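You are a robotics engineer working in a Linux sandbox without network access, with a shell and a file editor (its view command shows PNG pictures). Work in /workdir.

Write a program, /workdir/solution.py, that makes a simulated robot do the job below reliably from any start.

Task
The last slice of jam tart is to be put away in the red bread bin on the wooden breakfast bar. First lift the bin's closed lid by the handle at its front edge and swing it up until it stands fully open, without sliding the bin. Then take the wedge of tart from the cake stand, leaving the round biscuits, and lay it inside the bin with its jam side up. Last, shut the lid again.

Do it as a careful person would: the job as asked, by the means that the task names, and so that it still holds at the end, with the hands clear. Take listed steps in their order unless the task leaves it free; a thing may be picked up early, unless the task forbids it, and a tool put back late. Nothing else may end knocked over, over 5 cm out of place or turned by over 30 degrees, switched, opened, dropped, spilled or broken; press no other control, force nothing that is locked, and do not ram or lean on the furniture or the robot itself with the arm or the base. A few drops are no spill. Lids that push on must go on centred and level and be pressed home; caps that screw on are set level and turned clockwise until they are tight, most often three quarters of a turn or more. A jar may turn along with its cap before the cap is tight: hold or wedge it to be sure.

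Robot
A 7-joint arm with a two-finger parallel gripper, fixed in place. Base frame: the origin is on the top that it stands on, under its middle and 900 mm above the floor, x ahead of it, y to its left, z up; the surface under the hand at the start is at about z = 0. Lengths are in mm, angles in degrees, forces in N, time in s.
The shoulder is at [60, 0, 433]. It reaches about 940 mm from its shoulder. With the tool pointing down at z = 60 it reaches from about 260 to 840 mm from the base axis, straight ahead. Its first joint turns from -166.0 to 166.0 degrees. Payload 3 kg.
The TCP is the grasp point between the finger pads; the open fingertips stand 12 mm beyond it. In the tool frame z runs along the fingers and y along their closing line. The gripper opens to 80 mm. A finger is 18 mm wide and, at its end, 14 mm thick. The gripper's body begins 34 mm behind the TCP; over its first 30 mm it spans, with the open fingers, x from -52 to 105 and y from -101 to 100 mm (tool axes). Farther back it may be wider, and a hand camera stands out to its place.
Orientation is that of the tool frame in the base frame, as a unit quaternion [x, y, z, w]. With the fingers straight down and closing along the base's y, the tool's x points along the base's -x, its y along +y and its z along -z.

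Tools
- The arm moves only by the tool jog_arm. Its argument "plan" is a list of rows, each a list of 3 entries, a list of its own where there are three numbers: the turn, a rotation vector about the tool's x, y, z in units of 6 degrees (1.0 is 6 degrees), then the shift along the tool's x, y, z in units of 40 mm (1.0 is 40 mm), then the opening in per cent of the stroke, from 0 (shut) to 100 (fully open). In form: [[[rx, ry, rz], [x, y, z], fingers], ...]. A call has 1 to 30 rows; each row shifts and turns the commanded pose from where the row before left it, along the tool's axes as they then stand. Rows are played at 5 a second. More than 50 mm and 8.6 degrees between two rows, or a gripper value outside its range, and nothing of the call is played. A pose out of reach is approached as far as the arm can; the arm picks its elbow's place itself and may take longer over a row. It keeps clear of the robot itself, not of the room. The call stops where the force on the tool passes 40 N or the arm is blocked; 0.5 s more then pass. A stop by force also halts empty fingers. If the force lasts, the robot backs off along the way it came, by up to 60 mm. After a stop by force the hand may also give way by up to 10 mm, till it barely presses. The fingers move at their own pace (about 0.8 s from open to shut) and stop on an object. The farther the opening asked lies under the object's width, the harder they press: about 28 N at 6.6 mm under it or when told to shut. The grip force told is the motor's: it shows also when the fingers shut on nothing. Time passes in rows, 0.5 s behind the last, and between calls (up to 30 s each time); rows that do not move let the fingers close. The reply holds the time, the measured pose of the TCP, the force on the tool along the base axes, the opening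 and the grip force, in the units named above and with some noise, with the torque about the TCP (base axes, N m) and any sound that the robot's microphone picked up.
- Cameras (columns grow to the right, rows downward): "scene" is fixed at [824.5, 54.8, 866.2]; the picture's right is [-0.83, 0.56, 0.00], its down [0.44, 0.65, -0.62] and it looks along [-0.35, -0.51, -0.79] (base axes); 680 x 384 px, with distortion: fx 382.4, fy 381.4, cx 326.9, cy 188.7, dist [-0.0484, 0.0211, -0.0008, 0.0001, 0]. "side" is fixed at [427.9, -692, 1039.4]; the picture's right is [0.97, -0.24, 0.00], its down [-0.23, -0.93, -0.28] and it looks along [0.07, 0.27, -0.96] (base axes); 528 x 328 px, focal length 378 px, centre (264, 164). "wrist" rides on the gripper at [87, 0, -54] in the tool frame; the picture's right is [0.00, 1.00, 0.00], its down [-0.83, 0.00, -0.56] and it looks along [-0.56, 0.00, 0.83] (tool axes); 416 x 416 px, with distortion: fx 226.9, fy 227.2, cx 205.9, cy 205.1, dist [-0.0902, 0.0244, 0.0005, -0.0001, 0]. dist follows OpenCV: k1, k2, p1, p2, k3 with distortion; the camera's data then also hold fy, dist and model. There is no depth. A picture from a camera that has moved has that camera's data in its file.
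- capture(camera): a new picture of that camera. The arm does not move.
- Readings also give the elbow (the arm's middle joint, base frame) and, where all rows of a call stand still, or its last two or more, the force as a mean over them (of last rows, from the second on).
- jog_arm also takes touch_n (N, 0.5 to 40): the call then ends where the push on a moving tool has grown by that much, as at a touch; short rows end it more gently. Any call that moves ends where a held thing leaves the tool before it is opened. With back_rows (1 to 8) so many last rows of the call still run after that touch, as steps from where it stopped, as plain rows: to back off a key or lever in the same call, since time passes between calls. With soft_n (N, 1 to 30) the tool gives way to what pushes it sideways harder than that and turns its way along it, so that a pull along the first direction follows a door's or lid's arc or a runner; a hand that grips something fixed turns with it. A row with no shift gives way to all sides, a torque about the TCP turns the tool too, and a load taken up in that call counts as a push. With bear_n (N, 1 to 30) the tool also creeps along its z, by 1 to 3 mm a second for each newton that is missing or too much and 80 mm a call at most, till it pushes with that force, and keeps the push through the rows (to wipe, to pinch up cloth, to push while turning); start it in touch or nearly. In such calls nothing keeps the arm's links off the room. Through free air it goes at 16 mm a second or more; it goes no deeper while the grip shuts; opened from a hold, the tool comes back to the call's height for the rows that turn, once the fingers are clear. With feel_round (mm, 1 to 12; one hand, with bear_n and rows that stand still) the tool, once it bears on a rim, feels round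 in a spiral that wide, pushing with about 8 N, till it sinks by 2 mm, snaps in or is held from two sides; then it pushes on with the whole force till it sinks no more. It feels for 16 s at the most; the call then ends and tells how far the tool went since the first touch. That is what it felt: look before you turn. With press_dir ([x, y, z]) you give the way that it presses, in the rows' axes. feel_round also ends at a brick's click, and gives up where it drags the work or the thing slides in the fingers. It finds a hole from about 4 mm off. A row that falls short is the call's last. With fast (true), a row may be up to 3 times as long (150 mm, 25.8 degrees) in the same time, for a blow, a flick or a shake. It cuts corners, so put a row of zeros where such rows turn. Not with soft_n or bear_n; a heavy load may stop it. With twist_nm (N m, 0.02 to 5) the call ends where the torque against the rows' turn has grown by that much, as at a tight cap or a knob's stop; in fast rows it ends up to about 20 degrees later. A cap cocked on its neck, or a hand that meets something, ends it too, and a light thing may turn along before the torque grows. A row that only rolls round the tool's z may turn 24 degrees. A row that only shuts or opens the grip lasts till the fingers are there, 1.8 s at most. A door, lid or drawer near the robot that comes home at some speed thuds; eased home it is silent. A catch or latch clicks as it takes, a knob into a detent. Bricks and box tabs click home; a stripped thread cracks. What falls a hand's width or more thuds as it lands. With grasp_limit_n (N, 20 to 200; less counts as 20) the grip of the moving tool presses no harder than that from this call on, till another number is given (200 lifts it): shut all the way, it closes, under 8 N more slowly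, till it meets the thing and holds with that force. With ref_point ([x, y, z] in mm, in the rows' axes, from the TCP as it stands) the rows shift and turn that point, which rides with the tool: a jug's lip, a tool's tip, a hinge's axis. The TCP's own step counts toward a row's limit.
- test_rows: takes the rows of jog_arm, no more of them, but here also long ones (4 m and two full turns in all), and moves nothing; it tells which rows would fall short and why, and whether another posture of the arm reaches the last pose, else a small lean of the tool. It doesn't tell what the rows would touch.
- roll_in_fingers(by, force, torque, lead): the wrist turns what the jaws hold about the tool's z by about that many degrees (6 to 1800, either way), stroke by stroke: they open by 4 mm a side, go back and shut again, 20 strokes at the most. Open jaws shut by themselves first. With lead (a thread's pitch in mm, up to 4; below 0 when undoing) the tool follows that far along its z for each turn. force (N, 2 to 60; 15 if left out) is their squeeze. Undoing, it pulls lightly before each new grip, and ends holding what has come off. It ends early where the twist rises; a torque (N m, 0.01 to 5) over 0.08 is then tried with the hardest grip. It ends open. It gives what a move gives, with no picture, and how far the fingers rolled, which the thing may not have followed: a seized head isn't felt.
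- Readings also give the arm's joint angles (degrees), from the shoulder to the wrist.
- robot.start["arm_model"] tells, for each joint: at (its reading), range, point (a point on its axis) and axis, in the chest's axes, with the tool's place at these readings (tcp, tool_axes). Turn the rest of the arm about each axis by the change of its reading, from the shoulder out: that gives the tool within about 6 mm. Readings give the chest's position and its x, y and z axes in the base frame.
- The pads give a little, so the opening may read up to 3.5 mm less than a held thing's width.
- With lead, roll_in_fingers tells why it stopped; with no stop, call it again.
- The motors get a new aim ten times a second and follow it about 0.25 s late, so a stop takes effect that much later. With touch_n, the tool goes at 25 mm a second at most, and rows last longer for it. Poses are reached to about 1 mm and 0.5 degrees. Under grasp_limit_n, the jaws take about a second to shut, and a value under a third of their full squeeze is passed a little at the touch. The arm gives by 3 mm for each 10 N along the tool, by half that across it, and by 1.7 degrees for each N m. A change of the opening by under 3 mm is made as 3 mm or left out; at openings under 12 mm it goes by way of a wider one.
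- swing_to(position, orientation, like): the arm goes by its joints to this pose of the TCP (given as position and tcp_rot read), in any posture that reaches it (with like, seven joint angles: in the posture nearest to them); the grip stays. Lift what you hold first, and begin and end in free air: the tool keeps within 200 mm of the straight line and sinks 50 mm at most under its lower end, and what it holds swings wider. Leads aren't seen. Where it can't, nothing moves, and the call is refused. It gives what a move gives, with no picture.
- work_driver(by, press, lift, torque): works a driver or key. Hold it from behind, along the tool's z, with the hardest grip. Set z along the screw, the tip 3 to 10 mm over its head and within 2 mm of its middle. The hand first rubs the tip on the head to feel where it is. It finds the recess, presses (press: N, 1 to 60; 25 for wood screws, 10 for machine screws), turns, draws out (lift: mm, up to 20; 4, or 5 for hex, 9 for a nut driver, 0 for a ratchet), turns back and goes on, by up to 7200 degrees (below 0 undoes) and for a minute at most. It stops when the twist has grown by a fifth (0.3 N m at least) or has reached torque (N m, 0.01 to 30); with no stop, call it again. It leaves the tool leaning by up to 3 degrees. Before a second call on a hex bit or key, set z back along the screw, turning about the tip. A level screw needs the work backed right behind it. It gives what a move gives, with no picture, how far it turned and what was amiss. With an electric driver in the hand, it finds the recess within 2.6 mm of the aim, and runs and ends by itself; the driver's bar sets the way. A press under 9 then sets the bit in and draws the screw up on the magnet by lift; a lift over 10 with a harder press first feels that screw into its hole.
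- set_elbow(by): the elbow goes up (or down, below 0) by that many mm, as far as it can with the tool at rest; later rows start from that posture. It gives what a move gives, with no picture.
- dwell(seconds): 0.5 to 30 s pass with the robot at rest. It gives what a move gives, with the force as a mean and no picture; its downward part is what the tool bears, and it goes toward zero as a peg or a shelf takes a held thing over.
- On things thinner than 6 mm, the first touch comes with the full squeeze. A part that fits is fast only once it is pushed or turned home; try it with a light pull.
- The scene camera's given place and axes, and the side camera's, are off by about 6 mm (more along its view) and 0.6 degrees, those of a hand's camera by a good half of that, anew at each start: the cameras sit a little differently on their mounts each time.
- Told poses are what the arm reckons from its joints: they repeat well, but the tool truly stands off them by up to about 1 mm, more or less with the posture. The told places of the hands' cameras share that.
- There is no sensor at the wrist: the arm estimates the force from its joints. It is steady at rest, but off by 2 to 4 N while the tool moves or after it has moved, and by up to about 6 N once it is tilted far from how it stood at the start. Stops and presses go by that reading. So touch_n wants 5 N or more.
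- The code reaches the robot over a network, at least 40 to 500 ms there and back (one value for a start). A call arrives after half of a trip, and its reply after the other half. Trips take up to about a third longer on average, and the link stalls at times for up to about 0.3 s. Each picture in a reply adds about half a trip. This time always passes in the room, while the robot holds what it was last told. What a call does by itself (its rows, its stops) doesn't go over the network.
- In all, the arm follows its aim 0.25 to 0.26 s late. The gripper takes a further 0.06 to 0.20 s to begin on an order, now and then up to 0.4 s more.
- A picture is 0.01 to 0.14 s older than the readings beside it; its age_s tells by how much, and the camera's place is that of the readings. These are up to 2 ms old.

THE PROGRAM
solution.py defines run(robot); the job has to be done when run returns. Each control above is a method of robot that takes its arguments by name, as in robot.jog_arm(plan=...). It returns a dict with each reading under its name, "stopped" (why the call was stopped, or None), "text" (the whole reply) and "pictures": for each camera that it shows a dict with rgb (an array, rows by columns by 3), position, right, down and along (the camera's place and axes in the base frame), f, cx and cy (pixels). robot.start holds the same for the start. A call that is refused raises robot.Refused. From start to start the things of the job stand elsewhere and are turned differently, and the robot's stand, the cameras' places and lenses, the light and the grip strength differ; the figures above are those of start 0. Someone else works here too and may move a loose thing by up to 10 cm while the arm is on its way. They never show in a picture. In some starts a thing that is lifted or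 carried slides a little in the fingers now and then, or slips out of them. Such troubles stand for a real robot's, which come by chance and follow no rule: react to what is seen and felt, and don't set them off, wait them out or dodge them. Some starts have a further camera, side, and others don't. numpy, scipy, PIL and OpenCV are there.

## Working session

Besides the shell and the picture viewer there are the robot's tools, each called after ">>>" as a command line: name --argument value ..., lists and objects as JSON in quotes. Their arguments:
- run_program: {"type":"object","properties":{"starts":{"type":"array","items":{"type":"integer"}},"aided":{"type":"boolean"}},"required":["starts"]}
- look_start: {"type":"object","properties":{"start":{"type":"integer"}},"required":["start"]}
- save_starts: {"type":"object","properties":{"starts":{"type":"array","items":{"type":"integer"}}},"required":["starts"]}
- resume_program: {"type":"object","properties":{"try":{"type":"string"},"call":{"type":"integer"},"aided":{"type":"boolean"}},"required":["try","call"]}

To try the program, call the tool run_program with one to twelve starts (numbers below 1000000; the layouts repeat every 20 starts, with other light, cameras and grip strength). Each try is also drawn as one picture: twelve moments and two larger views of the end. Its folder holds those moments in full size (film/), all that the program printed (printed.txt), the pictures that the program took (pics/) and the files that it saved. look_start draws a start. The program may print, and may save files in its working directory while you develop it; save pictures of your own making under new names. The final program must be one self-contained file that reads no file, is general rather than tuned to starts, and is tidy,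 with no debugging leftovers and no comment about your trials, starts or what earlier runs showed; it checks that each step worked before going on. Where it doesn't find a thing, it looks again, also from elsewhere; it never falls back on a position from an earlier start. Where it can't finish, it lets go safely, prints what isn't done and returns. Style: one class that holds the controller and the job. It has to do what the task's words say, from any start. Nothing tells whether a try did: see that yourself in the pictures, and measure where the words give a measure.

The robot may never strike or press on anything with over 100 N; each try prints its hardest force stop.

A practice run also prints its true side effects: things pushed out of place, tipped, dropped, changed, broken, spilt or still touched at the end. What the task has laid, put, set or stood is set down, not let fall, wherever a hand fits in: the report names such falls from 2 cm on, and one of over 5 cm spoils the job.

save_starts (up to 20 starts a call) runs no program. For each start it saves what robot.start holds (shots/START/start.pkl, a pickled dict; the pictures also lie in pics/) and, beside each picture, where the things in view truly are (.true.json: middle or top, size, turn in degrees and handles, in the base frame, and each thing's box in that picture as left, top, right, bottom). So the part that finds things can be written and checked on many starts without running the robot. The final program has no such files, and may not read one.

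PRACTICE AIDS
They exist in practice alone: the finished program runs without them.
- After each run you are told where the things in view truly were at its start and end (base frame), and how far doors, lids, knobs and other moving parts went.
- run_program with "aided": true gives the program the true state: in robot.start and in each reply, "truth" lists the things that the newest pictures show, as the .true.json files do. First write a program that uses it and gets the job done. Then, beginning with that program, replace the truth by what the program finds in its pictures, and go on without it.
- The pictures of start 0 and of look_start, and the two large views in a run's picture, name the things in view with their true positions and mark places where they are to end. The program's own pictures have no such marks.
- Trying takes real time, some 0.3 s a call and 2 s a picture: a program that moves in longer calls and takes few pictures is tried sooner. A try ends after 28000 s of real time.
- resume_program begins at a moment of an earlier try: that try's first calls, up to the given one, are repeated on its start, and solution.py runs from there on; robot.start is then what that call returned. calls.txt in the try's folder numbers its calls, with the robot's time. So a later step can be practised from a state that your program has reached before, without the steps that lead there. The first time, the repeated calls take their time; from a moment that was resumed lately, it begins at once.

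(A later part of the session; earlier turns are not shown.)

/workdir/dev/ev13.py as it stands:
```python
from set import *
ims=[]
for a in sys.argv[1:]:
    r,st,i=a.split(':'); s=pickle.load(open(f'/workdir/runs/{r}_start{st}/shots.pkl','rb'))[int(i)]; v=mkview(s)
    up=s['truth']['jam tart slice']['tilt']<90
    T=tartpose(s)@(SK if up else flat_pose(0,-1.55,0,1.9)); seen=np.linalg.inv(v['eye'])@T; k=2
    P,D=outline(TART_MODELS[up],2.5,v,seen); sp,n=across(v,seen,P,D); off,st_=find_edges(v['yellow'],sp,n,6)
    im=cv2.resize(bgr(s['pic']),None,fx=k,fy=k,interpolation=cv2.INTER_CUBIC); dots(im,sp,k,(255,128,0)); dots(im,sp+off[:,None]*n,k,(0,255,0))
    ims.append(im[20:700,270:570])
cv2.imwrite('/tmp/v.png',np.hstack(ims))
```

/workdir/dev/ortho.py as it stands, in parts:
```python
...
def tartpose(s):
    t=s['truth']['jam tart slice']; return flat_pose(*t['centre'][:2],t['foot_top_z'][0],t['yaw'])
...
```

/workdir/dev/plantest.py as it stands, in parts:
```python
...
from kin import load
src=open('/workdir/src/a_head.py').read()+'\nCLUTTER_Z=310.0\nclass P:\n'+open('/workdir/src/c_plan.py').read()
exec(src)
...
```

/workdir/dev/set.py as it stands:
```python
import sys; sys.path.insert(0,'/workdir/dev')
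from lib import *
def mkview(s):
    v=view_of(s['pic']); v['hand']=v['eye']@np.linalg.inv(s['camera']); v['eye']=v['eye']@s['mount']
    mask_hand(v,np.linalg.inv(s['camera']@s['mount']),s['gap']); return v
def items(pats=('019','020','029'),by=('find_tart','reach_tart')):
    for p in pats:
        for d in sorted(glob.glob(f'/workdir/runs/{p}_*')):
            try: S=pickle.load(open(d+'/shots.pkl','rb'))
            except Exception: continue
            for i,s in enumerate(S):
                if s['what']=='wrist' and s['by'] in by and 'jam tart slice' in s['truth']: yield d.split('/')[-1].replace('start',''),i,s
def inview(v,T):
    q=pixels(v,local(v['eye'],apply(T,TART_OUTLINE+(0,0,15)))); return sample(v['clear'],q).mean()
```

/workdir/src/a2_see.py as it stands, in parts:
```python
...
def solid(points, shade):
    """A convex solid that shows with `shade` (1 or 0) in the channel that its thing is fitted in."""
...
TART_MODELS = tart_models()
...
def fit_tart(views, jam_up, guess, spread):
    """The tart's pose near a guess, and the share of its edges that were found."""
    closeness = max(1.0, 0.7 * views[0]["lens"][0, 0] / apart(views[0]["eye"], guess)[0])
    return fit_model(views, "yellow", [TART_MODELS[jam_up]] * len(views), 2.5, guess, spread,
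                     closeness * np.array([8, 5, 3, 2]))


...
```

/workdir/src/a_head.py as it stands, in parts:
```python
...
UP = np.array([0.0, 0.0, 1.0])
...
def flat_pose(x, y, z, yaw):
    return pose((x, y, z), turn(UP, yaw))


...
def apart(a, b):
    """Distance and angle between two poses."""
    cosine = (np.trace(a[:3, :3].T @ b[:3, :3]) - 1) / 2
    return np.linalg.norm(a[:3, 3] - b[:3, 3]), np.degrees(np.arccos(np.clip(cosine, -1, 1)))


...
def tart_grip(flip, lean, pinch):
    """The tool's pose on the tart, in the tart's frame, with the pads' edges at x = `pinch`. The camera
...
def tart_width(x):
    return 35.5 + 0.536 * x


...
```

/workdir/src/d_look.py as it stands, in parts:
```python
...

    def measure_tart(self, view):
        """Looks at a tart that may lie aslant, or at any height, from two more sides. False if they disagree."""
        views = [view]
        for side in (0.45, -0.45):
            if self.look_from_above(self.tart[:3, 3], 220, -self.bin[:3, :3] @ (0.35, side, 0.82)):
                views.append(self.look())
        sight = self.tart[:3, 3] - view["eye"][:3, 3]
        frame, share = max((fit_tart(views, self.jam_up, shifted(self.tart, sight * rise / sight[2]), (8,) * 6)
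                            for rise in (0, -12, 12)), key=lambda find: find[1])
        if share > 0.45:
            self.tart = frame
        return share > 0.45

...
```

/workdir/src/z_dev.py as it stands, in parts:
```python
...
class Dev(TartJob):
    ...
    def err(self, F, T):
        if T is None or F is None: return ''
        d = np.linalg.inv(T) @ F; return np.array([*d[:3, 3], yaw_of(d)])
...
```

```bash
cd /workdir && cut -c1-140 runs/033_start19/log.txt
```

```text
107 #0 tart True sh 0.99 up d [-0.8 -1.1  0.  -0.1] err [-1.2 -0.5 -0.5 -0.3]
111 grip 1.0 12 [165. 132. 245.  56.   0.]
111 #1 tart True sh 0.99 up d [-0.5 -0.2  0.  -0.3] err [-1.6 -0.7 -0.5 -0.5]
114 #2 tart True sh 0.97 up d [ 0.  -0.1  0.   0.2] err [-1.6 -0.8 -0.5 -0.4]
116 #3 tart True sh 0.96 up d [0.1 0.3 0.  0.1] err [-1.5 -0.5 -0.5 -0.3]
120 #4 held 0 0.0 m 0.88 49.6/0.0 tilt 0 slid [-1.5 -0.5 -0.5 -0.3]
120 reach True
122    stop: stopped in row 1: the held thing left the tool; th F [-1.1  0.7  0.4]
131    stop: stopped in row 1: the held thing left the tool; th F [-1.   0.7  0.4]
138 pinch True W 40.4 asked 38.3 hand [ 2.8 -0.5 14.5] [40.4] 33.8/11.2 40.6/0.1 40.6/0.3 40.6/0.5 40.6/0.3 40.6/0.1 [44.3] 44.6/0.1 [39.5] 
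140 #5 held 0 0.0 m 0.85 38.6/1.4 tilt 0 slid [-0.   0.1 -0.4 -0.3]
143 #6 held 0 0.0 m 0.74 38.6/1.5 tilt 0 slid [-0.1 -0.7  0.  -0.2]
157 #7 held 0 0.0 m 0.52 38.6/1.3 tilt 0 slid [ 0.5  0.2  0.2 -0.4]
160 #8 held 0 0.0 m 0.38 38.6/1.0 tilt 0 slid [ 0.6  0.2 -0.6  0. ]
174 #9 tart True sh 0.9 up d [-1.5  0.6  0.  -0.4] err [-0.7 -0.2 -0.5 -0.4]
180 measured True [131.    0.3  30.7] head -16 up [-0.5 -0.4] true tilt 0 err [-0.9 -0.3  0.2 -0.7]
183 #12 tart True sh 0.89 up d [0.3 0.3 0.  0.2] err [-0.5  0.   0.2 -0.5]
190 measured True [130.9   0.4  30.4] head -15 up [-0.3 -0.3] true tilt 0 err [-0.9 -0.2 -0.1 -0.6]
199 grip 1.0 -45 1
199 #15 tart True sh 0.92 up d [-0.9 -0.2  0.   0.2] err [-1.8 -0.4 -0.1 -0.4]
201 #16 tart True sh 0.92 up d [ 0.1 -0.1  0.   0. ] err [-1.8 -0.5 -0.1 -0.4]
204 #17 tart True sh 0.87 up d [-0.2  0.3  0.  -0. ] err [-1.9 -0.2 -0.1 -0.4]
207 #18 held 0 0.0 m 0.49 56.6/0.1 tilt 0 slid [-1.9 -0.2 -0.1 -0.4]
207 reach True
218    stop: stopped in row 1: the held thing left the tool; th F [-1.6  0.5  2.2]
228    stop: stopped in row 1: the held thing left the tool; th F [-1.6  0.4  2.3]
235 pinch True W 48.0 asked 45.3 hand [17.2 -0.3 15.9] [48.0] 47.8/0.4 47.6/0.3 47.6/0.4 47.6/0.6 47.6/0.4 47.6/0.3 [51.3] 51.6/0.0 [47.2] 4
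235 #19 pinched 45.6/0.8 tilt 0 z [30.0, 47.0] in tool [ 6.8 -1.3 17.4] F [-1.5  0.5  2.3]
238 #20 at 2 45.6/1.3 tilt 26 z [30.0, 93.0] in tool [-4.1 -1.2 21.9] F [-1.7 -1.1  1.8]
240 #21 at 4 45.6/1.5 tilt 48 z [32.0, 125.0] in tool [-13.6  -1.9  20.6] F [-1.4  0.2  0. ]
246 #22 at 7 45.6/1.5 tilt 87 z [17.0, 139.0] in tool [-13.6  -1.5  21.4] F [-3.  -0.1 -1.6]
251 #23 at 10 45.4/0.3 tilt 106 z [23.0, 142.0] in tool [-7.6  4.9 15.8] F [-1.5 -0.2  1.6]
253 #24 at 11 45.2/0.4 tilt 135 z [19.0, 117.0] in tool [-21.   11.3  22.4] F [-0.5 -0.7  2. ]
255 #25 at 12 45.2/0.4 tilt 147 z [18.0, 95.0] in tool [-29.8   9.9  19.4] F [0.3 0.3 1.1]
257 #26 open 75.2/0.0 tilt 180 z [30.0, 47.0] in tool [-19.3  13.7  33.3] F [0.3 0.2 1.8]
260 #27 back 75.2/0.1 tilt 180 z [30.0, 47.0] in tool [-18.8  13.7 104.2] F [-2.5  0.   1. ]
266 #28 tart True sh 0.78 DOWN d [ -4.7 -11.7  -0.5   8.6] err [ 5.4  2.  -0.5  1.4]
274 measured True [120.6 -10.9  28. ] head -7 up [-1.7 -3.6] true tilt 180 err [ 3.9  0.3 -2.5  0.7]
283 grip 1.0 -45 1
283 #31 tart True sh 0.8 DOWN d [-3.3 -1.4 -0.   0.3] err [ 0.7 -1.1 -2.3  1. ]
285 #32 tart True sh 0.76 DOWN d [-2.   0.7  0.  -0.5] err [-1.4 -0.4 -2.3  0.5]
288 #33 tart True sh 0.89 DOWN d [-0.2  0.1  0.   0. ] err [-1.6 -0.3 -2.3  0.5]
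291    stop: stopped in row 9: the force on the tool changed by F [-1.3  0.7  3.5]
292    stop: stopped in row 3: the force on the tool changed by F [-1.6  0.   2.5]
293 #34 held 0 0.0 m 0.81 57.0/0.1 tilt 180 slid [-1.6 -0.3 -2.3  0.5]
293 reach True
311 pinch True W 48.0 asked 44.9 hand [17.1  1.1 19.5] [48.0] 48.0/0.8 48.0/0.1 48.0/0.2 48.0/0.1 48.0/0.3 48.0/0.1 [51.7] 52.0/0.1 [47.0] 4
311 #35 pinched 45.2/1.9 tilt 180 z [30.0, 47.0] in tool [ 3.8  1.1 19.9] F [-2.2  0.   0.2]
314 #36 at 2 44.8/0.0 tilt 180 z [30.0, 47.0] in tool [-30.    0.4  32.5] F [-1.7  0.8  1.6]
317 #37 at 4 44.8/0.1 tilt 180 z [30.0, 47.0] in tool [-64.7   1.8  34.2] F [-1.5  0.   1.9]
322 #38 at 7 44.8/0.0 tilt 180 z [30.0, 47.0] in tool [-19.8 -46.5  33.4] F [-1.3 -0.1  1. ]
327 #39 at 10 44.8/0.1 tilt 180 z [30.0, 47.0] in tool [27.2 -1.4 33.6] F [-1.4  0.8  1.3]
330 #40 at 11 44.8/0.2 tilt 180 z [30.0, 47.0] in tool [ 4.2 -1.2 31.1] F [-0.5 -0.9  1.5]
332 #41 at 12 45.2/1.4 tilt 179 z [30.0, 47.0] in tool [-7.  -1.5 17.9] F [0.7 0.8 0.8]
334 #42 open 75.0/0.1 tilt 180 z [30.0, 47.0] in tool [-7.6 -1.6 16.9] F [0.7 0.9 0.2]
337 #43 back 75.0/0.1 tilt 180 z [30.0, 47.0] in tool [-7.  -2.5 86.6] F [-2.5  0.6  0.7]
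```

```bash
cd /workdir && python3 - <<'E'
import glob,re,numpy as np
exec(open('src/a_head.py').read())
rows=[]
for f in sorted(glob.glob('runs/02[09]_*/log.txt')+glob.glob('runs/03*/log.txt')):
    for l in open(f):
        w=l.split()
        if w[1]=='grip': g=(int(float(w[2])),int(w[3]))
        if w[1]=='pinch' and 'hand [' in l:
            hx=float(re.search(r'hand \[(.*?)\]',l).group(1).split()[0]); x=13+hx-tart_grip(*g,13)[0,3]; W=tart_width(x); out=[]
            for m in re.finditer(r'\[(\d+\.\d)\]((?: \d+\.\d/\d+\.\d)+)',l):
                v=np.array([a.split('/') for a in m.group(2).split()],float)
                if len(v)>2: out.append(f'{W-float(m.group(1)):.1f}>{v[-4:,1].mean():.1f}'+(f'(!{v[:,1].max():.0f})' if v[:,1].max()>3 else ''))
            rows.append((g,f[5:-8].replace('_start',':')+' '+' '.join(out)))
for g in sorted({r[0] for r in rows}): print(g,' | '.join(r[1] for r in rows if r[0]==g))
E
cd dev; python3 ev13.py 033:19:28 033:19:29 033:19:31 033:19:33
```

```text
(-1, -12) 020:3 2.9>0.5(!18) 3.9>1.5 | 020:7 2.8>0.9(!8) | 029:14 1.1>1.0 | 029:15 1.9>1.1(!11) | 029:25 1.7>0.9 | 029:25 2.4>1.1 | 029:3 1.7>1.1
(-1, 12) 020:11 3.5>1.3 | 020:11 4.4>1.2(!6)
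(-1, 32) 020:2 3.8>1.3
(1, -45) 033:19 1.5>0.4 2.3>0.7 2.8>1.0 | 033:19 1.5>0.2 2.5>1.4(!3)
(1, 12) 020:18 3.3>1.1 | 020:6 2.3>1.1 | 029:13 1.8>1.1 | 029:14 3.9>1.2(!7) | 029:17 2.2>1.5 | 029:19 2.2>1.6 | 029:28 1.7>1.0 | 029:32 3.9>0.8 | 029:32 3.2>0.8 | 029:36 2.6>1.1 | 032:19 1.3>0.2 2.3>0.6 | 033:19 2.3>0.3(!11) 3.2>1.6
```

View /tmp/v.png

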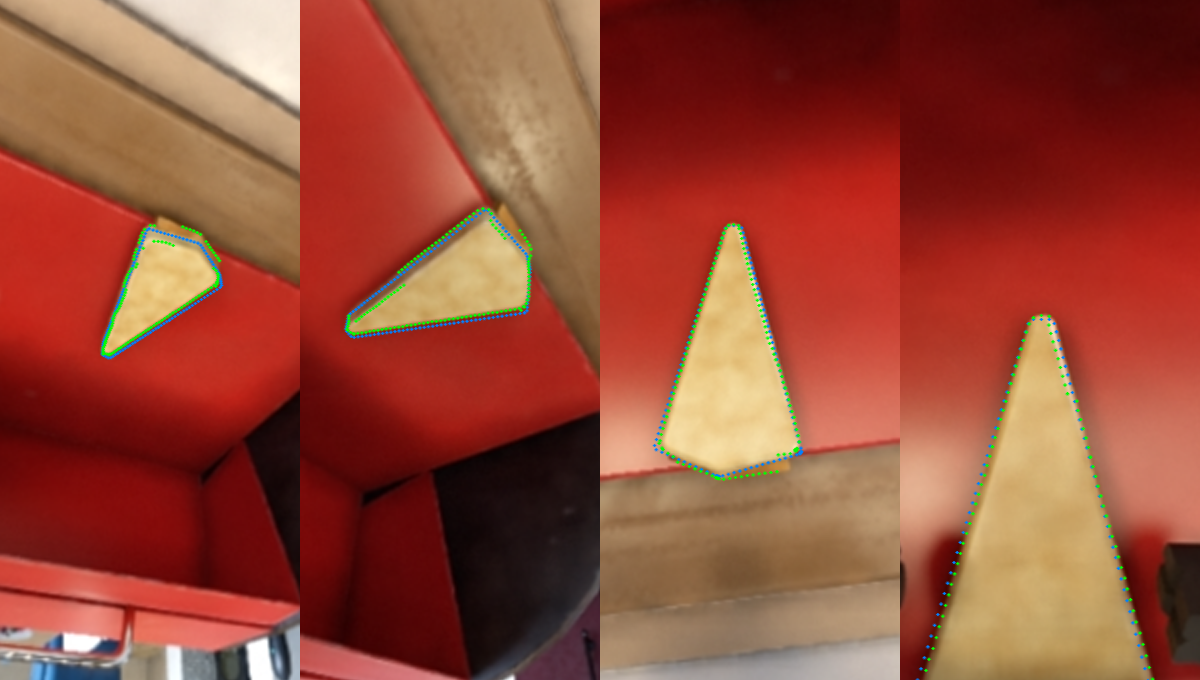

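```bash
cd /workdir && cat src/x1.py src/x2.py src/x3.py | cut -c1-200; grep -l grasp_limit runs/*/solution.py; for r in 021_start26 022_start2 023_start18; do echo $r; cut -c1-130 runs/$r/log.txt | head -14; done
```

```text
def run(robot):
    j = Ex(robot); j.arrive()
    r = robot.test_rows(plan=[[[0,0,0],[0,0,0],60]]); j.say(sorted(r), r['text'][:200])
    r = robot.capture(camera='wrist'); j.say(sorted(r), sorted(r['pictures']['wrist']))
    r = robot.jog_arm(plan=[[[0,0,0],[0,0,0],j.opening/0.8]]); j.say(r['text'])
    j.say('W', j.W)
    j.fingers(j.W - 3); out = [f'{j.clock}:' + j.f()]
    for i in range(40):
        j.note(robot.jog_arm(plan=[[[0,0,0],[0,0,0.005*(-1)**i],j.opening/0.8]])); out.append(j.f())
    j.say(*out, j.clock)
    j.fingers(j.W + 7); j.glide([shifted(j.tool, 40 * UP)])
import pickle
def run(robot):
    j = Ex(robot); j.arrive()
    j.say('W', j.W, 'gap', j.gap)
    def tick(i, d, o=None, **k):
        return robot.jog_arm(plan=[[[0,0,0],[0,0,-d/40*(-1)**i],(o or j.opening)/0.8]], touch_n=40, **k)
    for d in (0.2, 0.5, 1, 2):
        ts = [tick(i, d)['clock'] for i in range(4)]; j.say(d, np.diff(ts).round(2).tolist())
    j.seat()
    j.say('W', j.W)
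    shots = []
    for s in (3, 6.2):
        j.opening = j.W - s; out = []
        j.note(tick(0, 0.5)); t0 = j.clock; out.append(j.f())
        for i in range(28):
            r = robot.capture(camera='wrist'); p = r['pictures']['wrist']
            shots.append((s, r['taken'], t0, p['age_s'], p['rgb'][240:340]))
        j.wait(0.5); out.append(f'{j.clock - t0:.1f}:' + j.f())
        j.say('s', s, 'asked', round(j.opening, 1), *out)
    pickle.dump(shots, open('tr.pkl', 'wb'))
    j.fingers(j.W + 7); j.glide([shifted(j.tool, 40 * UP)])
def run(robot):
    j = Ex.__new__(Ex); j.robot = robot; j.opening = 39.7
    j.note(robot.jog_arm(plan=[[[0,0,0],[0,0,0],39.7/0.8]]))
    def st():
        t = j.truth.get('jam tart slice', {})
        return f"{j.clock:.0f}:{j.f()}" + (f" {local(j.tool, t['centre'])} tilt {t.get('tilt')}" if t else '')
    j.refresh(); j.say(st(), j.tool[:3, 3])
    T = j.tart_true()
    home = pose(j.tool[:3, 3] + 45 * UP, turn(T[:3, 1], 0) @ j.tool[:3, :3])
    j.glide([shifted(j.tool, 15 * UP), home], step=8, spin=3)
    j.refresh(); j.say(st(), j.stopped)
    for i in range(12):
        j.glide([shifted(home, turn(UP, 90 * i) @ (30, 0, 0)), home], step=8); txt = j.stopped
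        j.refresh(); j.say(st(), txt and txt[:50], 'thud' in j.reply['text'])
        if j.squeeze < 0.3 and txt: break
runs/010_start0/solution.py
021_start26
['every row is in reach', 'pictures', 'stopped', 'text', 'truth'] every row is in reach
['pictures', 'stopped', 'taken', 'text', 'truth'] ['age_s', 'along', 'cx', 'cy', 'dist', 'down', 'f', 'fy', 'model', 'position', '
clock: 13.8
position: [290.5, -680.0, 116.5]
tcp_rot: [0.607, 0.794, 0.002, 0.002]
ft_force: [1.8, -0.2, 6.6]
mean force: [1.93, -0.23, 6.21]
moment: [0.17, 0.21, 0.1]
finger_gap: 48.9
finger_force: 0.0
joint angles: [-71.3, 55.1, -0.1, 81.5, 0.6, 43.2, 3.0]
elbow: [158.0, -290.0, 545.9]
joints allow a turn about the tool's z of: [130.0, -240.0]
chest position: [-0.1, 0.1, 432.8]
022_start2
W 25.310433110805707 gap 49.0
touch [0.8, 0.7, 0.8]
elbow [0.9, 0.8, 0.8]
elbow1 [0.8, 0.9, 0.8]
swing [0.7, 0.8, 0.7]
fast [0.7, 0.8, 0.7]
twist [0.7, 0.8, 0.7]
s 3 asked 22.3 1.2:21.9/0.1 1.9:21.9/0.0 2.7:21.9/0.1 3.4:21.9/0.0 4.2:21.9/0.0 4.9:21.9/0.1 5.7:21.9/0.0 6.4:21.9/0.1 7.2:21.9/0.
s 6.2 asked 19.1 1.2:19.0/0.2 2.0:19.0/0.1 2.7:19.0/0.2 3.5:19.0/0.0 4.2:19.0/0.0 4.9:19.0/0.1 5.7:19.0/0.0 6.4:19.0/0.0 7.2:19.0/
023_start18
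W 42.627834455810316 gap 48.8
0.2 [0.8, 0.8, 0.7]
0.5 [0.7, 0.8, 0.8]
1 [0.8, 0.8, 0.7]
2 [0.7, 0.8, 0.8]
W 42.28323763028962
s 3 asked 39.3 40.1/1.8 3.8:39.7/1.7
s 6.2 asked 36.1 32.5/13.4! 3.8:36.3/1.2
```

```bash
cd /workdir && cat src/x4.py | cut -c1-220; cut -c1-110 runs/027_start26/log.txt | head -40; grep -n grasp_limit runs/010_start0/solution.py | cut -c1-200; ls runs/010_start0; cut -c1-160 runs/010_start0/printed.txt | head -20
```

```text
def run(robot):
    j = Ex(robot); j.arrive()
    for k in range(24):
        s = (1.2, 2.0, 2.8)[k // 8]; way = ('direct', 'step')[k % 2]
        j.seat(); out = []
        if way == 'step':
            j.fingers(j.W - s + 3.2); out.append(j.f() + ' >')
        j.fingers(j.W - s); out.append(j.f())
        for i in range(4):
            j.fingers(j.opening); out.append(j.f())
        j.say(s, way[0], round(j.opening, 1), *out)
        j.fingers(j.W + 7); j.wait(1)
    j.glide([shifted(j.tool, 40 * UP)])
1.2 d 41.3 41.2/0.7! 41.2/0.4 41.2/0.9 41.2/0.9 41.2/0.6
1.2 s 40.9 44.1/0.1 > 39.9/2.1! 39.9/1.4 39.9/1.7 39.9/1.9 39.9/1.7
1.2 d 41.4 39.9/2.0 39.9/2.2 39.9/1.2 39.9/1.6 39.9/1.3
1.2 s 41.1 44.1/0.1 > 41.2/0.5! 41.2/0.5 41.2/0.8 41.2/1.5 41.2/0.7
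1.2 d 41.2 41.2/0.0 41.2/0.2 41.4/0.0 41.4/0.6 41.4/0.8
1.2 s 41.3 44.1/0.0 > 39.7/1.9! 39.7/1.9 39.7/1.8 39.7/1.1 39.7/1.5
1.2 d 41.3 39.7/2.8 42.4/0.0 42.4/0.1 42.4/0.0 42.4/0.1
1.2 s 41.0 44.3/0.1 > 39.5/2.1 39.5/1.4 39.5/1.5 39.5/1.5 39.5/1.6
2.0 d 40.4 39.3/2.3! 39.3/1.6 39.3/1.5 39.3/1.4 39.3/1.7
2.0 s 40.4 43.3/0.1 > 39.3/1.7! 39.3/1.9 39.3/2.2 39.3/1.4 39.3/1.5
2.0 d 40.5 40.3/0.6! 40.5/1.3 40.3/1.0 40.3/1.6 40.3/1.1
2.0 s 40.5 43.5/0.0 > 39.5/2.0! 39.5/1.4 39.5/1.4 39.5/1.4 39.5/1.6
2.0 d 40.5 39.5/2.2! 39.3/1.6 39.5/1.2 39.3/1.8 39.3/1.6
2.0 s 40.5 43.3/0.0 > 40.5/1.3! 40.5/1.5 40.5/0.8 40.5/0.7 40.5/1.6
2.0 d 40.5 39.7/2.1! 39.7/1.5 39.7/1.9 39.7/1.9 39.7/1.4
2.0 s 40.6 43.7/0.1 > 39.7/1.9! 39.7/1.2 39.7/1.3 39.7/1.4 39.7/1.6
2.8 d 39.8 39.3/1.9! 39.3/1.8 39.3/2.0 39.3/1.9 39.3/1.9
2.8 s 39.5 42.2/0.1 > 39.7/1.8! 39.7/1.7 39.7/1.5 39.7/1.0 39.7/1.6
2.8 d 39.6 39.1/1.4! 39.1/1.5 39.1/1.5 39.1/2.1 39.1/1.9
2.8 s 39.6 43.0/0.1 > 39.1/1.8! 39.1/2.1 39.1/1.3 39.1/1.7 39.1/1.8
2.8 d 39.6 39.3/1.1! 39.3/2.0 39.3/1.8 39.3/1.7 39.3/1.8
2.8 s 39.7 43.3/0.0 > 33.4/13.5! 40.1/0.0 39.9/0.1 39.9/1.0 39.9/0.7
2.8 d 39.9 38.2/2.1 41.2/0.0 41.2/0.0 41.2/0.0 41.2/0.0
2.8 s 39.4 43.0/0.0 > 39.3/1.0 39.3/0.6 39.3/0.8 39.3/0.5 39.3/0.2
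24:        print('limit',lim,g(52,grasp_limit_n=lim)); robot.dwell(seconds=3)
calls.txt
film.png
printed.txt
solution.py
limit 20 51.8/0.0
   46 46.1/0.1 | 45.8 46.2 45.8 45.8 45.2 45.5 45.5 | 46.1/0.0
   42.8 37.4/12.0! | 42.1 42.8 42.8 42.1 42.5 | 42.8/1.3
   39.6 38.2/1.8! | 39.4 40.1 39.5 40.1 39.8 | 40.0/1.7
limit 20 51.8/0.2
   45 45.0/0.0 | 44.7 44.4 44.4 44.4 44.7 44.3 44.7 | 45.0/0.0
   41.8 41.0/1.0! | 40.6 40.6 40.6 40.6 40.6 | 41.0/1.6
   38.6 39.2/3.2 | 39.0 39.4 39.4 39.4 39.4 | 38.9/2.9
limit 20 51.8/0.1
   44 45.0/0.1 | 44.3 44.3 44.3 44.4 44.3 44.3 44.3 | 45.0/0.0
   40.8 41.0/2.8 | 40.9 40.2 40.5 40.5 40.5 | 40.7/1.7
limit 20 51.8/0.0
   43 44.6/0.1 | 44.7 44.7 44.7 44.7 44.7 44.7 44.7 | 44.6/0.1
   39.8 40.7/2.5 | 40.5 40.5 40.2 40.2 40.5 | 40.3/1.8
limit 200 52.6/0.1
   46 46.4/0.1 | 46.2 45.8 46.2 45.8 45.8 46.2 45.8 | 46.4/0.1
   42.8 42.8/0.6 | 42.8 42.5 42.5 42.4 42.4 | 42.8/1.0
   39.6 40.0/2.9 | 39.5 39.5 39.5 39.5 39.5 | 39.6/2.3
limit 200 51.8/0.1
   45 44.6/0.0 | 44.7 44.7 44.7 44.7 44.7 44.3 44.7 | 44.6/0.0
```

```bash
cd /workdir && cat > dev/ev14.py <<'E'
from set import *
import collections
def rod(a, b, profile,sh=1):
    side = np.cross(np.append(np.subtract(b, a), 0), UP)
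    return [np.append(end, z) + sign * width / 2 * side / np.linalg.norm(side) for end in (a, b) for width, z in profile for sign in (1, -1)]
def base(levels): return np.array([(x, y, z) for inset, z in levels for x, y in ((inset - 52.4, 3.2 - inset / 2), (44.3 - inset, 28.9 - inset), (54.2 - inset, 3.9),(44.3 - inset, inset - 28.9), (inset - 52.4, inset / 2 - 3.2))])
fl=lambda P,sh: solid(np.array(P)*(1,-1,-1)+17*UP,sh)
cr=((8,10),(14.6,15.7),(13,17)); C=[rod((44.9,-23.7),(49.3,4.6),cr),rod((49.3,3),(41.5,25.4),cr)]
ch=((1.3,0),(0,1.6),(0,13.6),(1.5,15.3))
V=dict(now=TART_MODELS[False],ch=[fl(base(ch),1)],chcr=[fl(base(ch),1)]+[fl(c,1) for c in C],chnan=[fl(base(ch),1)]+[fl(c,np.nan) for c in C],
  two=[fl(base(ch[:2]),1),fl(base(ch[1:]),0.5)]+[fl(c,0.5) for c in C])
R=collections.defaultdict(list); MV=collections.defaultdict(list)
for name,i,s in items(sys.argv[1].split(','),by=('find_tart','reach_tart','measure_tart')):
    t=s['truth']['jam tart slice']
    if t['tilt']<179: continue
    T=tartpose(s)@flat_pose(0,-1.55,0,1.9); v=mkview(s)
    if inview(v,T)<0.7 or apart(v['eye'],T)[0]>400: continue
    if s['by']!='reach_tart': MV[name,tuple(t['centre'])].append((v,T))
    for k,M in V.items():
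        TART_MODELS[False]=M; F,sh=fit_tart([v],False,T,(8,8,.5,.1,.1,8)); R[name,s['by'][:5],k].append([*err(F,T)[[0,1,3]],sh])
for k in sorted(R): A=np.array(R[k]); print(*k,len(A),A.mean(0),A.std(0))
for key,L in MV.items():
  for k,M in V.items():
    TART_MODELS[False]=M; T=L[0][1]; F,sh=fit_tart([l[0] for l in L[:3]],False,T,(8,)*6); print(key[0],k,err(F,T),np.degrees(F[2,:2]),round(sh,2))
E
cd dev; python3 ev14.py 020,033
```

```text
020_7 find_ ch 6 [ 1.65 -1.69  0.    0.8 ] [1.61 0.81 0.22 0.11]
020_7 find_ chcr 6 [ 1.15 -1.49 -0.05  0.86] [1.39 0.79 0.35 0.17]
020_7 find_ chnan 6 [ 1.01 -1.73  0.03  0.92] [1.4  0.66 0.2  0.06]
020_7 find_ now 6 [ 2.64 -2.31  0.09  0.79] [2.23 0.66 0.34 0.08]
020_7 find_ two 6 [ 0.97 -1.59 -0.2   0.74] [1.05 0.62 0.33 0.11]
033_19 find_ ch 1 [4.98 1.34 1.27 0.79] [0. 0. 0. 0.]
033_19 find_ chcr 1 [1.9  1.41 1.19 0.88] [0. 0. 0. 0.]
033_19 find_ chnan 1 [2.64 1.37 1.32 0.85] [0. 0. 0. 0.]
033_19 find_ now 1 [5.36 1.99 1.35 0.78] [0. 0. 0. 0.]
033_19 find_ two 1 [1.68 1.68 0.51 0.85] [0. 0. 0. 0.]
033_19 measu ch 2 [2.09 1.34 0.35 0.78] [1.4  0.75 0.08 0.08]
033_19 measu chcr 2 [1.01 1.29 0.34 0.9 ] [0.64 0.75 0.06 0.05]
033_19 measu chnan 2 [1.85 1.35 0.35 0.91] [1.12 0.76 0.07 0.05]
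033_19 measu now 2 [4.02 1.55 0.36 0.81] [2.51 0.82 0.09 0.03]
033_19 measu two 2 [0.87 1.26 0.34 0.8 ] [0.44 0.73 0.07 0.07]
033_19 reach ch 3 [-0.49  0.26  0.71  0.82] [1.08 0.33 0.22 0.07]
033_19 reach chcr 3 [-1.3   0.34  0.48  0.8 ] [0.09 0.2  0.06 0.09]
033_19 reach chnan 3 [-0.35  0.25  0.72  0.84] [1.15 0.35 0.18 0.07]
033_19 reach now 3 [-0.44  0.48  0.61  0.75] [1.19 0.28 0.27 0.1 ]
033_19 reach two 3 [-0.48  0.21  0.73  0.81] [1.03 0.31 0.16 0.08]
020_7 now [ 0.2   1.2  -5.    0.56] [-0.76  0.4 ] 0.81
020_7 ch [-0.16  1.12 -3.87  0.05] [-0.27  1.32] 0.82
020_7 chcr [ 0.27  1.05 -3.64  0.39] [-0.96  2.02] 0.92
020_7 chnan [-0.18  1.24 -3.95  0.3 ] [-0.68  1.87] 0.94
020_7 two [ 0.39  0.14 -2.87  0.46] [ 0.21 -4.03] 0.83
033_19 now [ 0.32  0.54 -3.13  0.3 ] [-0.32  0.01] 0.72
033_19 ch [-0.05  0.31 -2.01  0.57] [-0.43 -2.12] 0.77
033_19 chcr [ 0.04  0.43 -1.98  0.54] [-0.45 -1.49] 0.9
033_19 chnan [-0.59  0.34 -2.24  0.47] [-0.34 -1.43] 0.89
033_19 two [ 0.34  0.93 -1.59  0.05] [-0.27  2.39] 0.87
```

```bash
cd /workdir; wc -l src/*.py; cat build.sh buildr.sh; cat src/a_head.py
```

```text
  363 src/a2_see.py
  301 src/a_head.py
  123 src/b_ctl.py
  178 src/c_plan.py
  167 src/d_look.py
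  220 src/e_job.py
    5 src/r1.py
   16 src/r2.py
   11 src/x1.py
   21 src/x2.py
   15 src/x3.py
   13 src/x4.py
   27 src/x_base.py
    4 src/y_run.py
   87 src/z_dev.py
   16 src/z_res.py
 1567 total
#!/bin/sh
cd /workdir; cat src/a_head.py src/a2_see.py src/b_ctl.py src/c_plan.py src/d_look.py src/e_job.py src/${1:-y_run}.py > solution.py; python3 -c "import ast;ast.parse(open('solution.py').read())"; wc -l solution.py
#!/bin/sh
cd /workdir && cat src/a_head.py src/a2_see.py src/b_ctl.py src/c_plan.py src/d_look.py src/e_job.py src/z_dev.py src/z_res.py src/$1.py > solution.py
"""Put the slice of jam tart away in the bread bin: open the lid, lay the tart in, shut the lid.

Lengths are in mm, forces in N; angles are in degrees except for joint vectors (radians).
"""
import itertools

import cv2
import numpy as np
from scipy import ndimage
from scipy.spatial import ConvexHull
from scipy.spatial.transform import Rotation

UP = np.array([0.0, 0.0, 1.0])

# The bin. Its own frame: origin under the middle of the hinge at z = 0, x out through the front,
# y along the hinge, z up. The lid's angle is 0 when shut.
BAR_Z = 20.0
HINGE_Z = 30.0
BIN_RADIUS = 175.5
BIN_BACK = -87.0
BIN_HALF = 190.0
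BIN_INNER_HALF = 179.0
LID_RADIUS = 169.2
HANDLE_RADIUS = 205.5
HANDLE_ANGLE = 12.0
HANDLE_HALF = 55.0
LETTERS_ANGLE = 33.5
LID_OPEN = 78.0

# The cake stand and the tart. The tart's own frame: origin in the middle of its length on its
# underside, x from the tip to the crust, z up.
STAND_RADIUS = 150.0
GOLD_RING = 142.5
GREEN_RING = 96.0
STAND_Z = 100.0
TART_OUTLINE = np.array([[-54.0, 0, 0], [50, 28.5, 0], [54, 0, 0], [50, -28.5, 0]])
TART_TOP = 15.8
TART_THICK = 17.0
TART_CELL = 2.0             # the grid that it is searched for on
BALANCE = 13.0              # the slice hangs level when it is pinched at this x
SQUASH = 2.0                # how far under its width the fingers shut on it
PINCH_FORCE = 1.2
TART_STIFFNESS = 1.0        # N for each mm
# Ways to grip it: (cost, flip, lean), see tart_grip.
TART_GRIPS = [(0, 1, 0), (0.3, 1, 12), (0.3, -1, 0), (0.8, -1, -12), (1.5, -1, 12), (1.5, 1, -12),
              (8, -1, 32), (8, 1, -32)]
# Where it may be laid, in the bin's frame: (cost, heading, x).
PLACES = [*itertools.product([0], (0, 30, -30, 60, -60, 180), (45, 65, 85)),
          *itertools.product([0], (120, -120, 150, -150), (65, 85, 105))]
CARRY_Z = 56.0
# How it may pass the bin's side wall, best low and wide: (cost, x, z, share of its turn that is made by then).
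PASSES = [(0, 245, CARRY_Z, 0), (0.3, 290, CARRY_Z, 0.5), (1, 285, 120, 0.6), (1.5, 285, 120, 0),
          (4, 245, 120, 0.5), (4.5, 245, 120, 0), (8, 195, 160, 0.5), (10, 145, 195, 0.5)]
# A slice that has fallen on its face is turned over in the bin's mouth, pinched near its crust.
TURN_DEPTH = 132.0
TURN_PINCH = 27.0
TURN_LEAN = -45.0
TURN_SLOPE = 52.0

# The gripper, in the tool frame; a finger's y counts from its pad's face.
PAD_HALF = 9.0
TIP_LENGTH = 12.0
HANDLE_OPENING = 24.0
PAD_EDGES = np.array([[(8.3, 3.5, 12), (8.3, 8.3, 12)], [(8.3, 9.3, 11), (8.3, 9.3, -2.4)],
                      [(6.8, 7.9, -3.4), (-6.8, 7.9, -3.4)], [(-8.3, 6.9, -3.4), (-8.3, 3, -3.4)]])
FINGER_PARTS = [np.array(list(itertools.product((-9, 9), (-0.5, 14), (-4, 12)))),
                np.array([(x, y, z) for x in (-10, 10) for y, z in ((7, -3), (17, -3), (9, -36), (34, -36), (34, -24))])]
PAD_CORNER = (-8.3, 0, -3.4)
PALM_EDGE = (18.0, 0, -34)
# Shifts of the hand's camera on its mount that are tried, in its own axes.
MOUNT_SHIFTS = np.array(list(itertools.product(range(-14, 15), range(-14, 15), range(-18, 19, 3))), float)
FAINT_EDGE = 0.02

# The arm as balls: (joints that carry it, joint point that it hangs from, offset at zero angles, radius).
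ARM_BALLS = [(3, 3, (0, 55, 0), 60), (4, 3, (0, -55, 0), 60), (4, 3, (-82, 0, 70), 60),
             (5, 4, (0, 0, -240), 58), (5, 4, (0, 40, -170), 52), (5, 4, (0, 80, -90), 40),
             (5, 4, (0, 80, 0), 52), (5, 4, (0, 20, 0), 52), (6, 4, (-44, 0, 0), 50),
             (6, 4, (-88, 0, -30), 47), (6, 4, (-88, 0, 0), 48), (6, 4, (-88, 0, 30), 47),
             (6, 4, (-88, 0, 55), 46), (6, 4, (-88, 0, 80), 46)]
# The hand as balls in the tool frame: x, y, z, radius.
HAND_BALLS = np.array(
    [(x, y, -42, 8) for x in (-13, 13) for y in np.linspace(-93, 93, 9)]
    + [(x, y, z, 8) for x in (-24, 24) for y in (-94, -47, 0, 47, 94) for z in (-66, -92)]
    + [(x, y, -135, 12) for x in (-26, 26) for y in (-88, 88)]
    + [(-40, 0, -57, 17), (-40, 0, -80, 17), (94, 0, -63, 22), (60, 0, -88, 10)], float)
CLUTTER_Z = 310.0           # things on the counter stay under this height
BAR_CLUTTER_Z = 200.0       # those on the bar, past the stand, under this one
LAMP_Z = 870.0              # lamps hang over this one
# The robot's own stand: the plate as a box, the camera pole as a place and a radius.
ROBOT_PLATE = np.array([[-205.0, -135, 0], [155, 220, 100]])
ROBOT_POLE = (np.array([-168.0, 165]), 30.0)


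# ---------------------------------------------------------------- poses

def turn(axis, degrees):
    return Rotation.from_rotvec(np.radians(degrees) * np.asarray(axis, float)).as_matrix()


def pose(position, axes=np.eye(3)):
    matrix = np.eye(4)
    matrix[:3, :3], matrix[:3, 3] = axes, position
    return matrix


def flat_pose(x, y, z, yaw):
    return pose((x, y, z), turn(UP, yaw))


def turned_about(point, axis, degrees):
    axes = turn(axis, degrees)
    return pose(point - axes @ point, axes)


def yaw_of(frame):
    return np.degrees(np.arctan2(frame[1, 0], frame[0, 0]))


def wrap(degrees):
    return (degrees + 180.0) % 360.0 - 180.0


def apply(frame, points):
    return np.asarray(points, float) @ frame[:3, :3].T + frame[:3, 3]


def local(frame, points):
    return (np.asarray(points, float) - frame[:3, 3]) @ frame[:3, :3]


def shifted(frame, by):
    return pose(frame[:3, 3] + by, frame[:3, :3])


def backed(frame, by):
    return shifted(frame, -by * frame[:3, 2])


def between(a, b, count):
    """`count` poses in even steps from a (left out) to b."""
    spin = Rotation.from_matrix(a[:3, :3].T @ b[:3, :3]).as_rotvec()
    shares = np.arange(1, count + 1)[:, None] / count
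    steps = np.tile(np.eye(4), (count, 1, 1))
    steps[:, :3, :3] = a[:3, :3] @ Rotation.from_rotvec(shares * spin).as_matrix()
    steps[:, :3, 3] = a[:3, 3] + shares * (b[:3, 3] - a[:3, 3])
    return list(steps)


def apart(a, b):
    """Distance and angle between two poses."""
    cosine = (np.trace(a[:3, :3].T @ b[:3, :3]) - 1) / 2
    return np.linalg.norm(a[:3, 3] - b[:3, 3]), np.degrees(np.arccos(np.clip(cosine, -1, 1)))


def handle_point(lid, along=0.0):
    angle = np.radians(HANDLE_ANGLE + lid)
    return np.array([HANDLE_RADIUS * np.cos(angle), along, HINGE_Z + HANDLE_RADIUS * np.sin(angle)])


def handle_grip(hold, lid):
    """The tool's pose on the handle, in the bin's frame. A hold is: the side that the camera is on,
    the tool's slope with the lid shut and open, its slant along the bar and its place on the bar."""
    side, slope_shut, slope_open, slant, along = hold
    slope = slope_shut + (slope_open - slope_shut) * lid / LID_OPEN
    level = np.array([[0, 0, -1], [side, 0, 0], [0, -side, 0]], float)
    axes = turn((0, -1, 0), slope) @ level @ turn((0, 1, 0), slant)
    return backed(pose(handle_point(lid, along), axes), 2.0)


def tart_grip(flip, lean, pinch):
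    """The tool's pose on the tart, in the tart's frame, with the pads' edges at x = `pinch`. The camera
    is at the tip's end unless `flip` is -1; a positive lean points the fingers toward the crust."""
    axes = turn((0, -1, 0), lean) @ np.diag([-flip, flip, -1.0])
    cos, sin = np.cos(np.radians(lean)), np.sin(np.radians(lean))
    height = 1.5 + TIP_LENGTH * cos + PAD_HALF * abs(sin)
    contact = 7.0 + abs(lean) / 8
    return pose((pinch - PAD_HALF / cos - (height - contact) * sin / cos, 0, height), axes)


def turn_path(grip, way):
    """The tool's way, in the tart's frame, that turns the slice over. With its tip on the floor it pivots between
    the pads as they rise, till it lies along the fingers. The wrist rolls it half round and lowers it again."""
    def raised(slope):
        return turned_about(TART_OUTLINE[0], (0, -1, 0), slope)

    def pivoted(angle):
        return turned_about(apply(grip, PAD_CORNER), (0, 1, 0), angle) @ grip

    def rolled(angle):
        return turned_about(TART_THICK / 2 * UP, (way, 0, 0), angle)

    along = 90 + TURN_LEAN
    return np.array([raised(TURN_SLOPE * share) @ pivoted(along * share) for share in np.linspace(0, 1, 5)]
                    + [raised(TURN_SLOPE) @ rolled(angle) @ pivoted(along) for angle in range(30, 181, 30)]
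                    + [raised(TURN_SLOPE - sunk) @ rolled(180) @ pivoted(along + 1.2 * sunk) for sunk in (15, 30)])


def tart_width(x):
    return 35.5 + 0.536 * x


# ---------------------------------------------------------------- the arm's kinematics, for many postures at once

def arm_chain(model, chest):
    """The joints' points and axes and the tool's pose at zero angles, and the joints' ranges."""
    axes = np.array(model["axis"], float)
    given = dict(points=np.array(model["point"]) + chest, axes=axes / np.linalg.norm(axes, axis=1)[:, None],
                 tool=pose(np.array(model["tcp"]) + chest, np.array(model["tool_axes"]).T))
    tool, points, axes, _ = forward(given, -np.radians([model["at"]]))
    return dict(points=points[0], axes=axes[0], tool=tool[0], limits=np.radians(model["range"]).T)


def forward(chain, q):
    """Tool poses, joint points, joint axes and link motions for the postures q."""
    link = np.tile(np.eye(4), (len(q), 1, 1))
    links, points, axes = [link], [], []
    for point, axis, angle in zip(chain["points"], chain["axes"], q.T):
        points.append(link[:, :3, :3] @ point + link[:, :3, 3])
        axes.append(link[:, :3, :3] @ axis)
        twist = np.zeros((4, 4))
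        twist[:3, :3] = np.cross(np.eye(3), axis)
        twist[:3, 3] = np.cross(point, axis)
        angle = angle[:, None, None]
        link = link @ (np.eye(4) + np.sin(angle) * twist + (1 - np.cos(angle)) * (twist @ twist))
        links.append(link)
    return link @ chain["tool"], np.stack(points, 1), np.stack(axes, 1), links


def inverse(chain, q, goals, rounds):
    """Damped least-norm steps from q to the goals. Returns the postures and how far they miss."""
    lever = 300.0
    for left in range(rounds, -1, -1):
        tool, points, axes, _ = forward(chain, q)
        spin = Rotation.from_matrix(goals[:, :3, :3] @ tool[:, :3, :3].transpose(0, 2, 1)).as_rotvec()
        error = np.hstack([(goals[:, :3, 3] - tool[:, :3, 3]) / lever, spin])
        if not left:
            return q, lever * np.linalg.norm(error, axis=1)
        columns = np.concatenate([np.cross(axes, tool[:, None, :3, 3] - points) / lever, axes], axis=2)
        normal = columns.transpose(0, 2, 1) @ columns + 0.002 * np.eye(6)
        step = (columns @ np.linalg.solve(normal, error[:, :, None]))[:, :, 0]
        step /= np.maximum(1.0, np.abs(step).max(axis=1, keepdims=True) / 0.5)
        q = np.clip(q + step, *chain["limits"])


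def arm_balls(chain, links):
    centres = [links[carried][:, :3, :3] @ (chain["points"][joint] + offset) + links[carried][:, :3, 3]
               for carried, joint, offset, _ in ARM_BALLS]
    return np.stack(centres, 1), np.array([ball[3] for ball in ARM_BALLS], float)


def carried(frames, points):
    """Points that ride with each of the frames."""
    return np.einsum("...ij,mj->...mi", frames[..., :3, :3], points) + frames[..., None, :3, 3]


# ---------------------------------------------------------------- distances to the things around

def outside(*excess):
    """Signed distance to a solid, from the amounts by which a point lies beyond each of its bounds."""
    excess = np.stack(np.broadcast_arrays(*excess))
    return np.linalg.norm(np.maximum(excess, 0), axis=0) + np.minimum(excess.max(axis=0), 0)


def rod_distance(points, a, b):
    along = b - a
    share = np.clip(((points - a) * along).sum(-1) / (along * along).sum(-1), 0, 1)
    return np.linalg.norm(points - a - share[..., None] * along, axis=-1)


def bin_distance(points, hollow):
    """Distance to the bin, in its frame: as a solid, or as walls with the lid and handle up."""
    x, y, height = points[..., 0], np.abs(points[..., 1]), points[..., 2] - HINGE_Z
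    rim = np.hypot(np.maximum(x, 0), np.maximum(height, 0)) - BIN_RADIUS
    solid = outside(rim, BIN_BACK - x, y - BIN_HALF)
    if not hollow:
        return solid
    roof = outside(x - 38, y - BIN_HALF, BIN_BACK - x, 160 - height, height - BIN_RADIUS)
    handle = outside(np.abs(x) - 5, y - HANDLE_HALF - 5, 160 - height, height - HANDLE_RADIUS - 5)
    walls = np.maximum(solid, np.minimum(BIN_INNER_HALF - y, x - BIN_BACK - 10))
    return np.minimum(walls, np.minimum(roof, handle))


def stand_distance(points, stand, top):
    return outside(np.linalg.norm(points[..., :2] - stand[:2], axis=-1) - STAND_RADIUS, points[..., 2] - top)


def robot_distance(points, chain):
    """Distance to the robot's plate, pole and column."""
    low, high = ROBOT_PLATE
    shoulder = chain["points"][0]
    plate = outside(*np.moveaxis(np.maximum(low - points, points - high), -1, 0))
    pole = np.linalg.norm(points[..., :2] - ROBOT_POLE[0], axis=-1) - ROBOT_POLE[1]
    girth = np.interp(points[..., 2], (100, 240, 340, 400), (100, 70, 75, 125))
    column = rod_distance(points, shoulder * (1, 1, 0), shoulder - 60 * UP) - girth
    return np.minimum(plate, np.minimum(pole, column))


def shortfall(room, wanted):
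    """A cost that is 0 with the wanted room and grows steeply as the room runs out."""
    lack = np.clip(1 - room / wanted, 0, None)
    return 10 * lack ** 2 + 1000 * (room < 0.1 * wanted)
```

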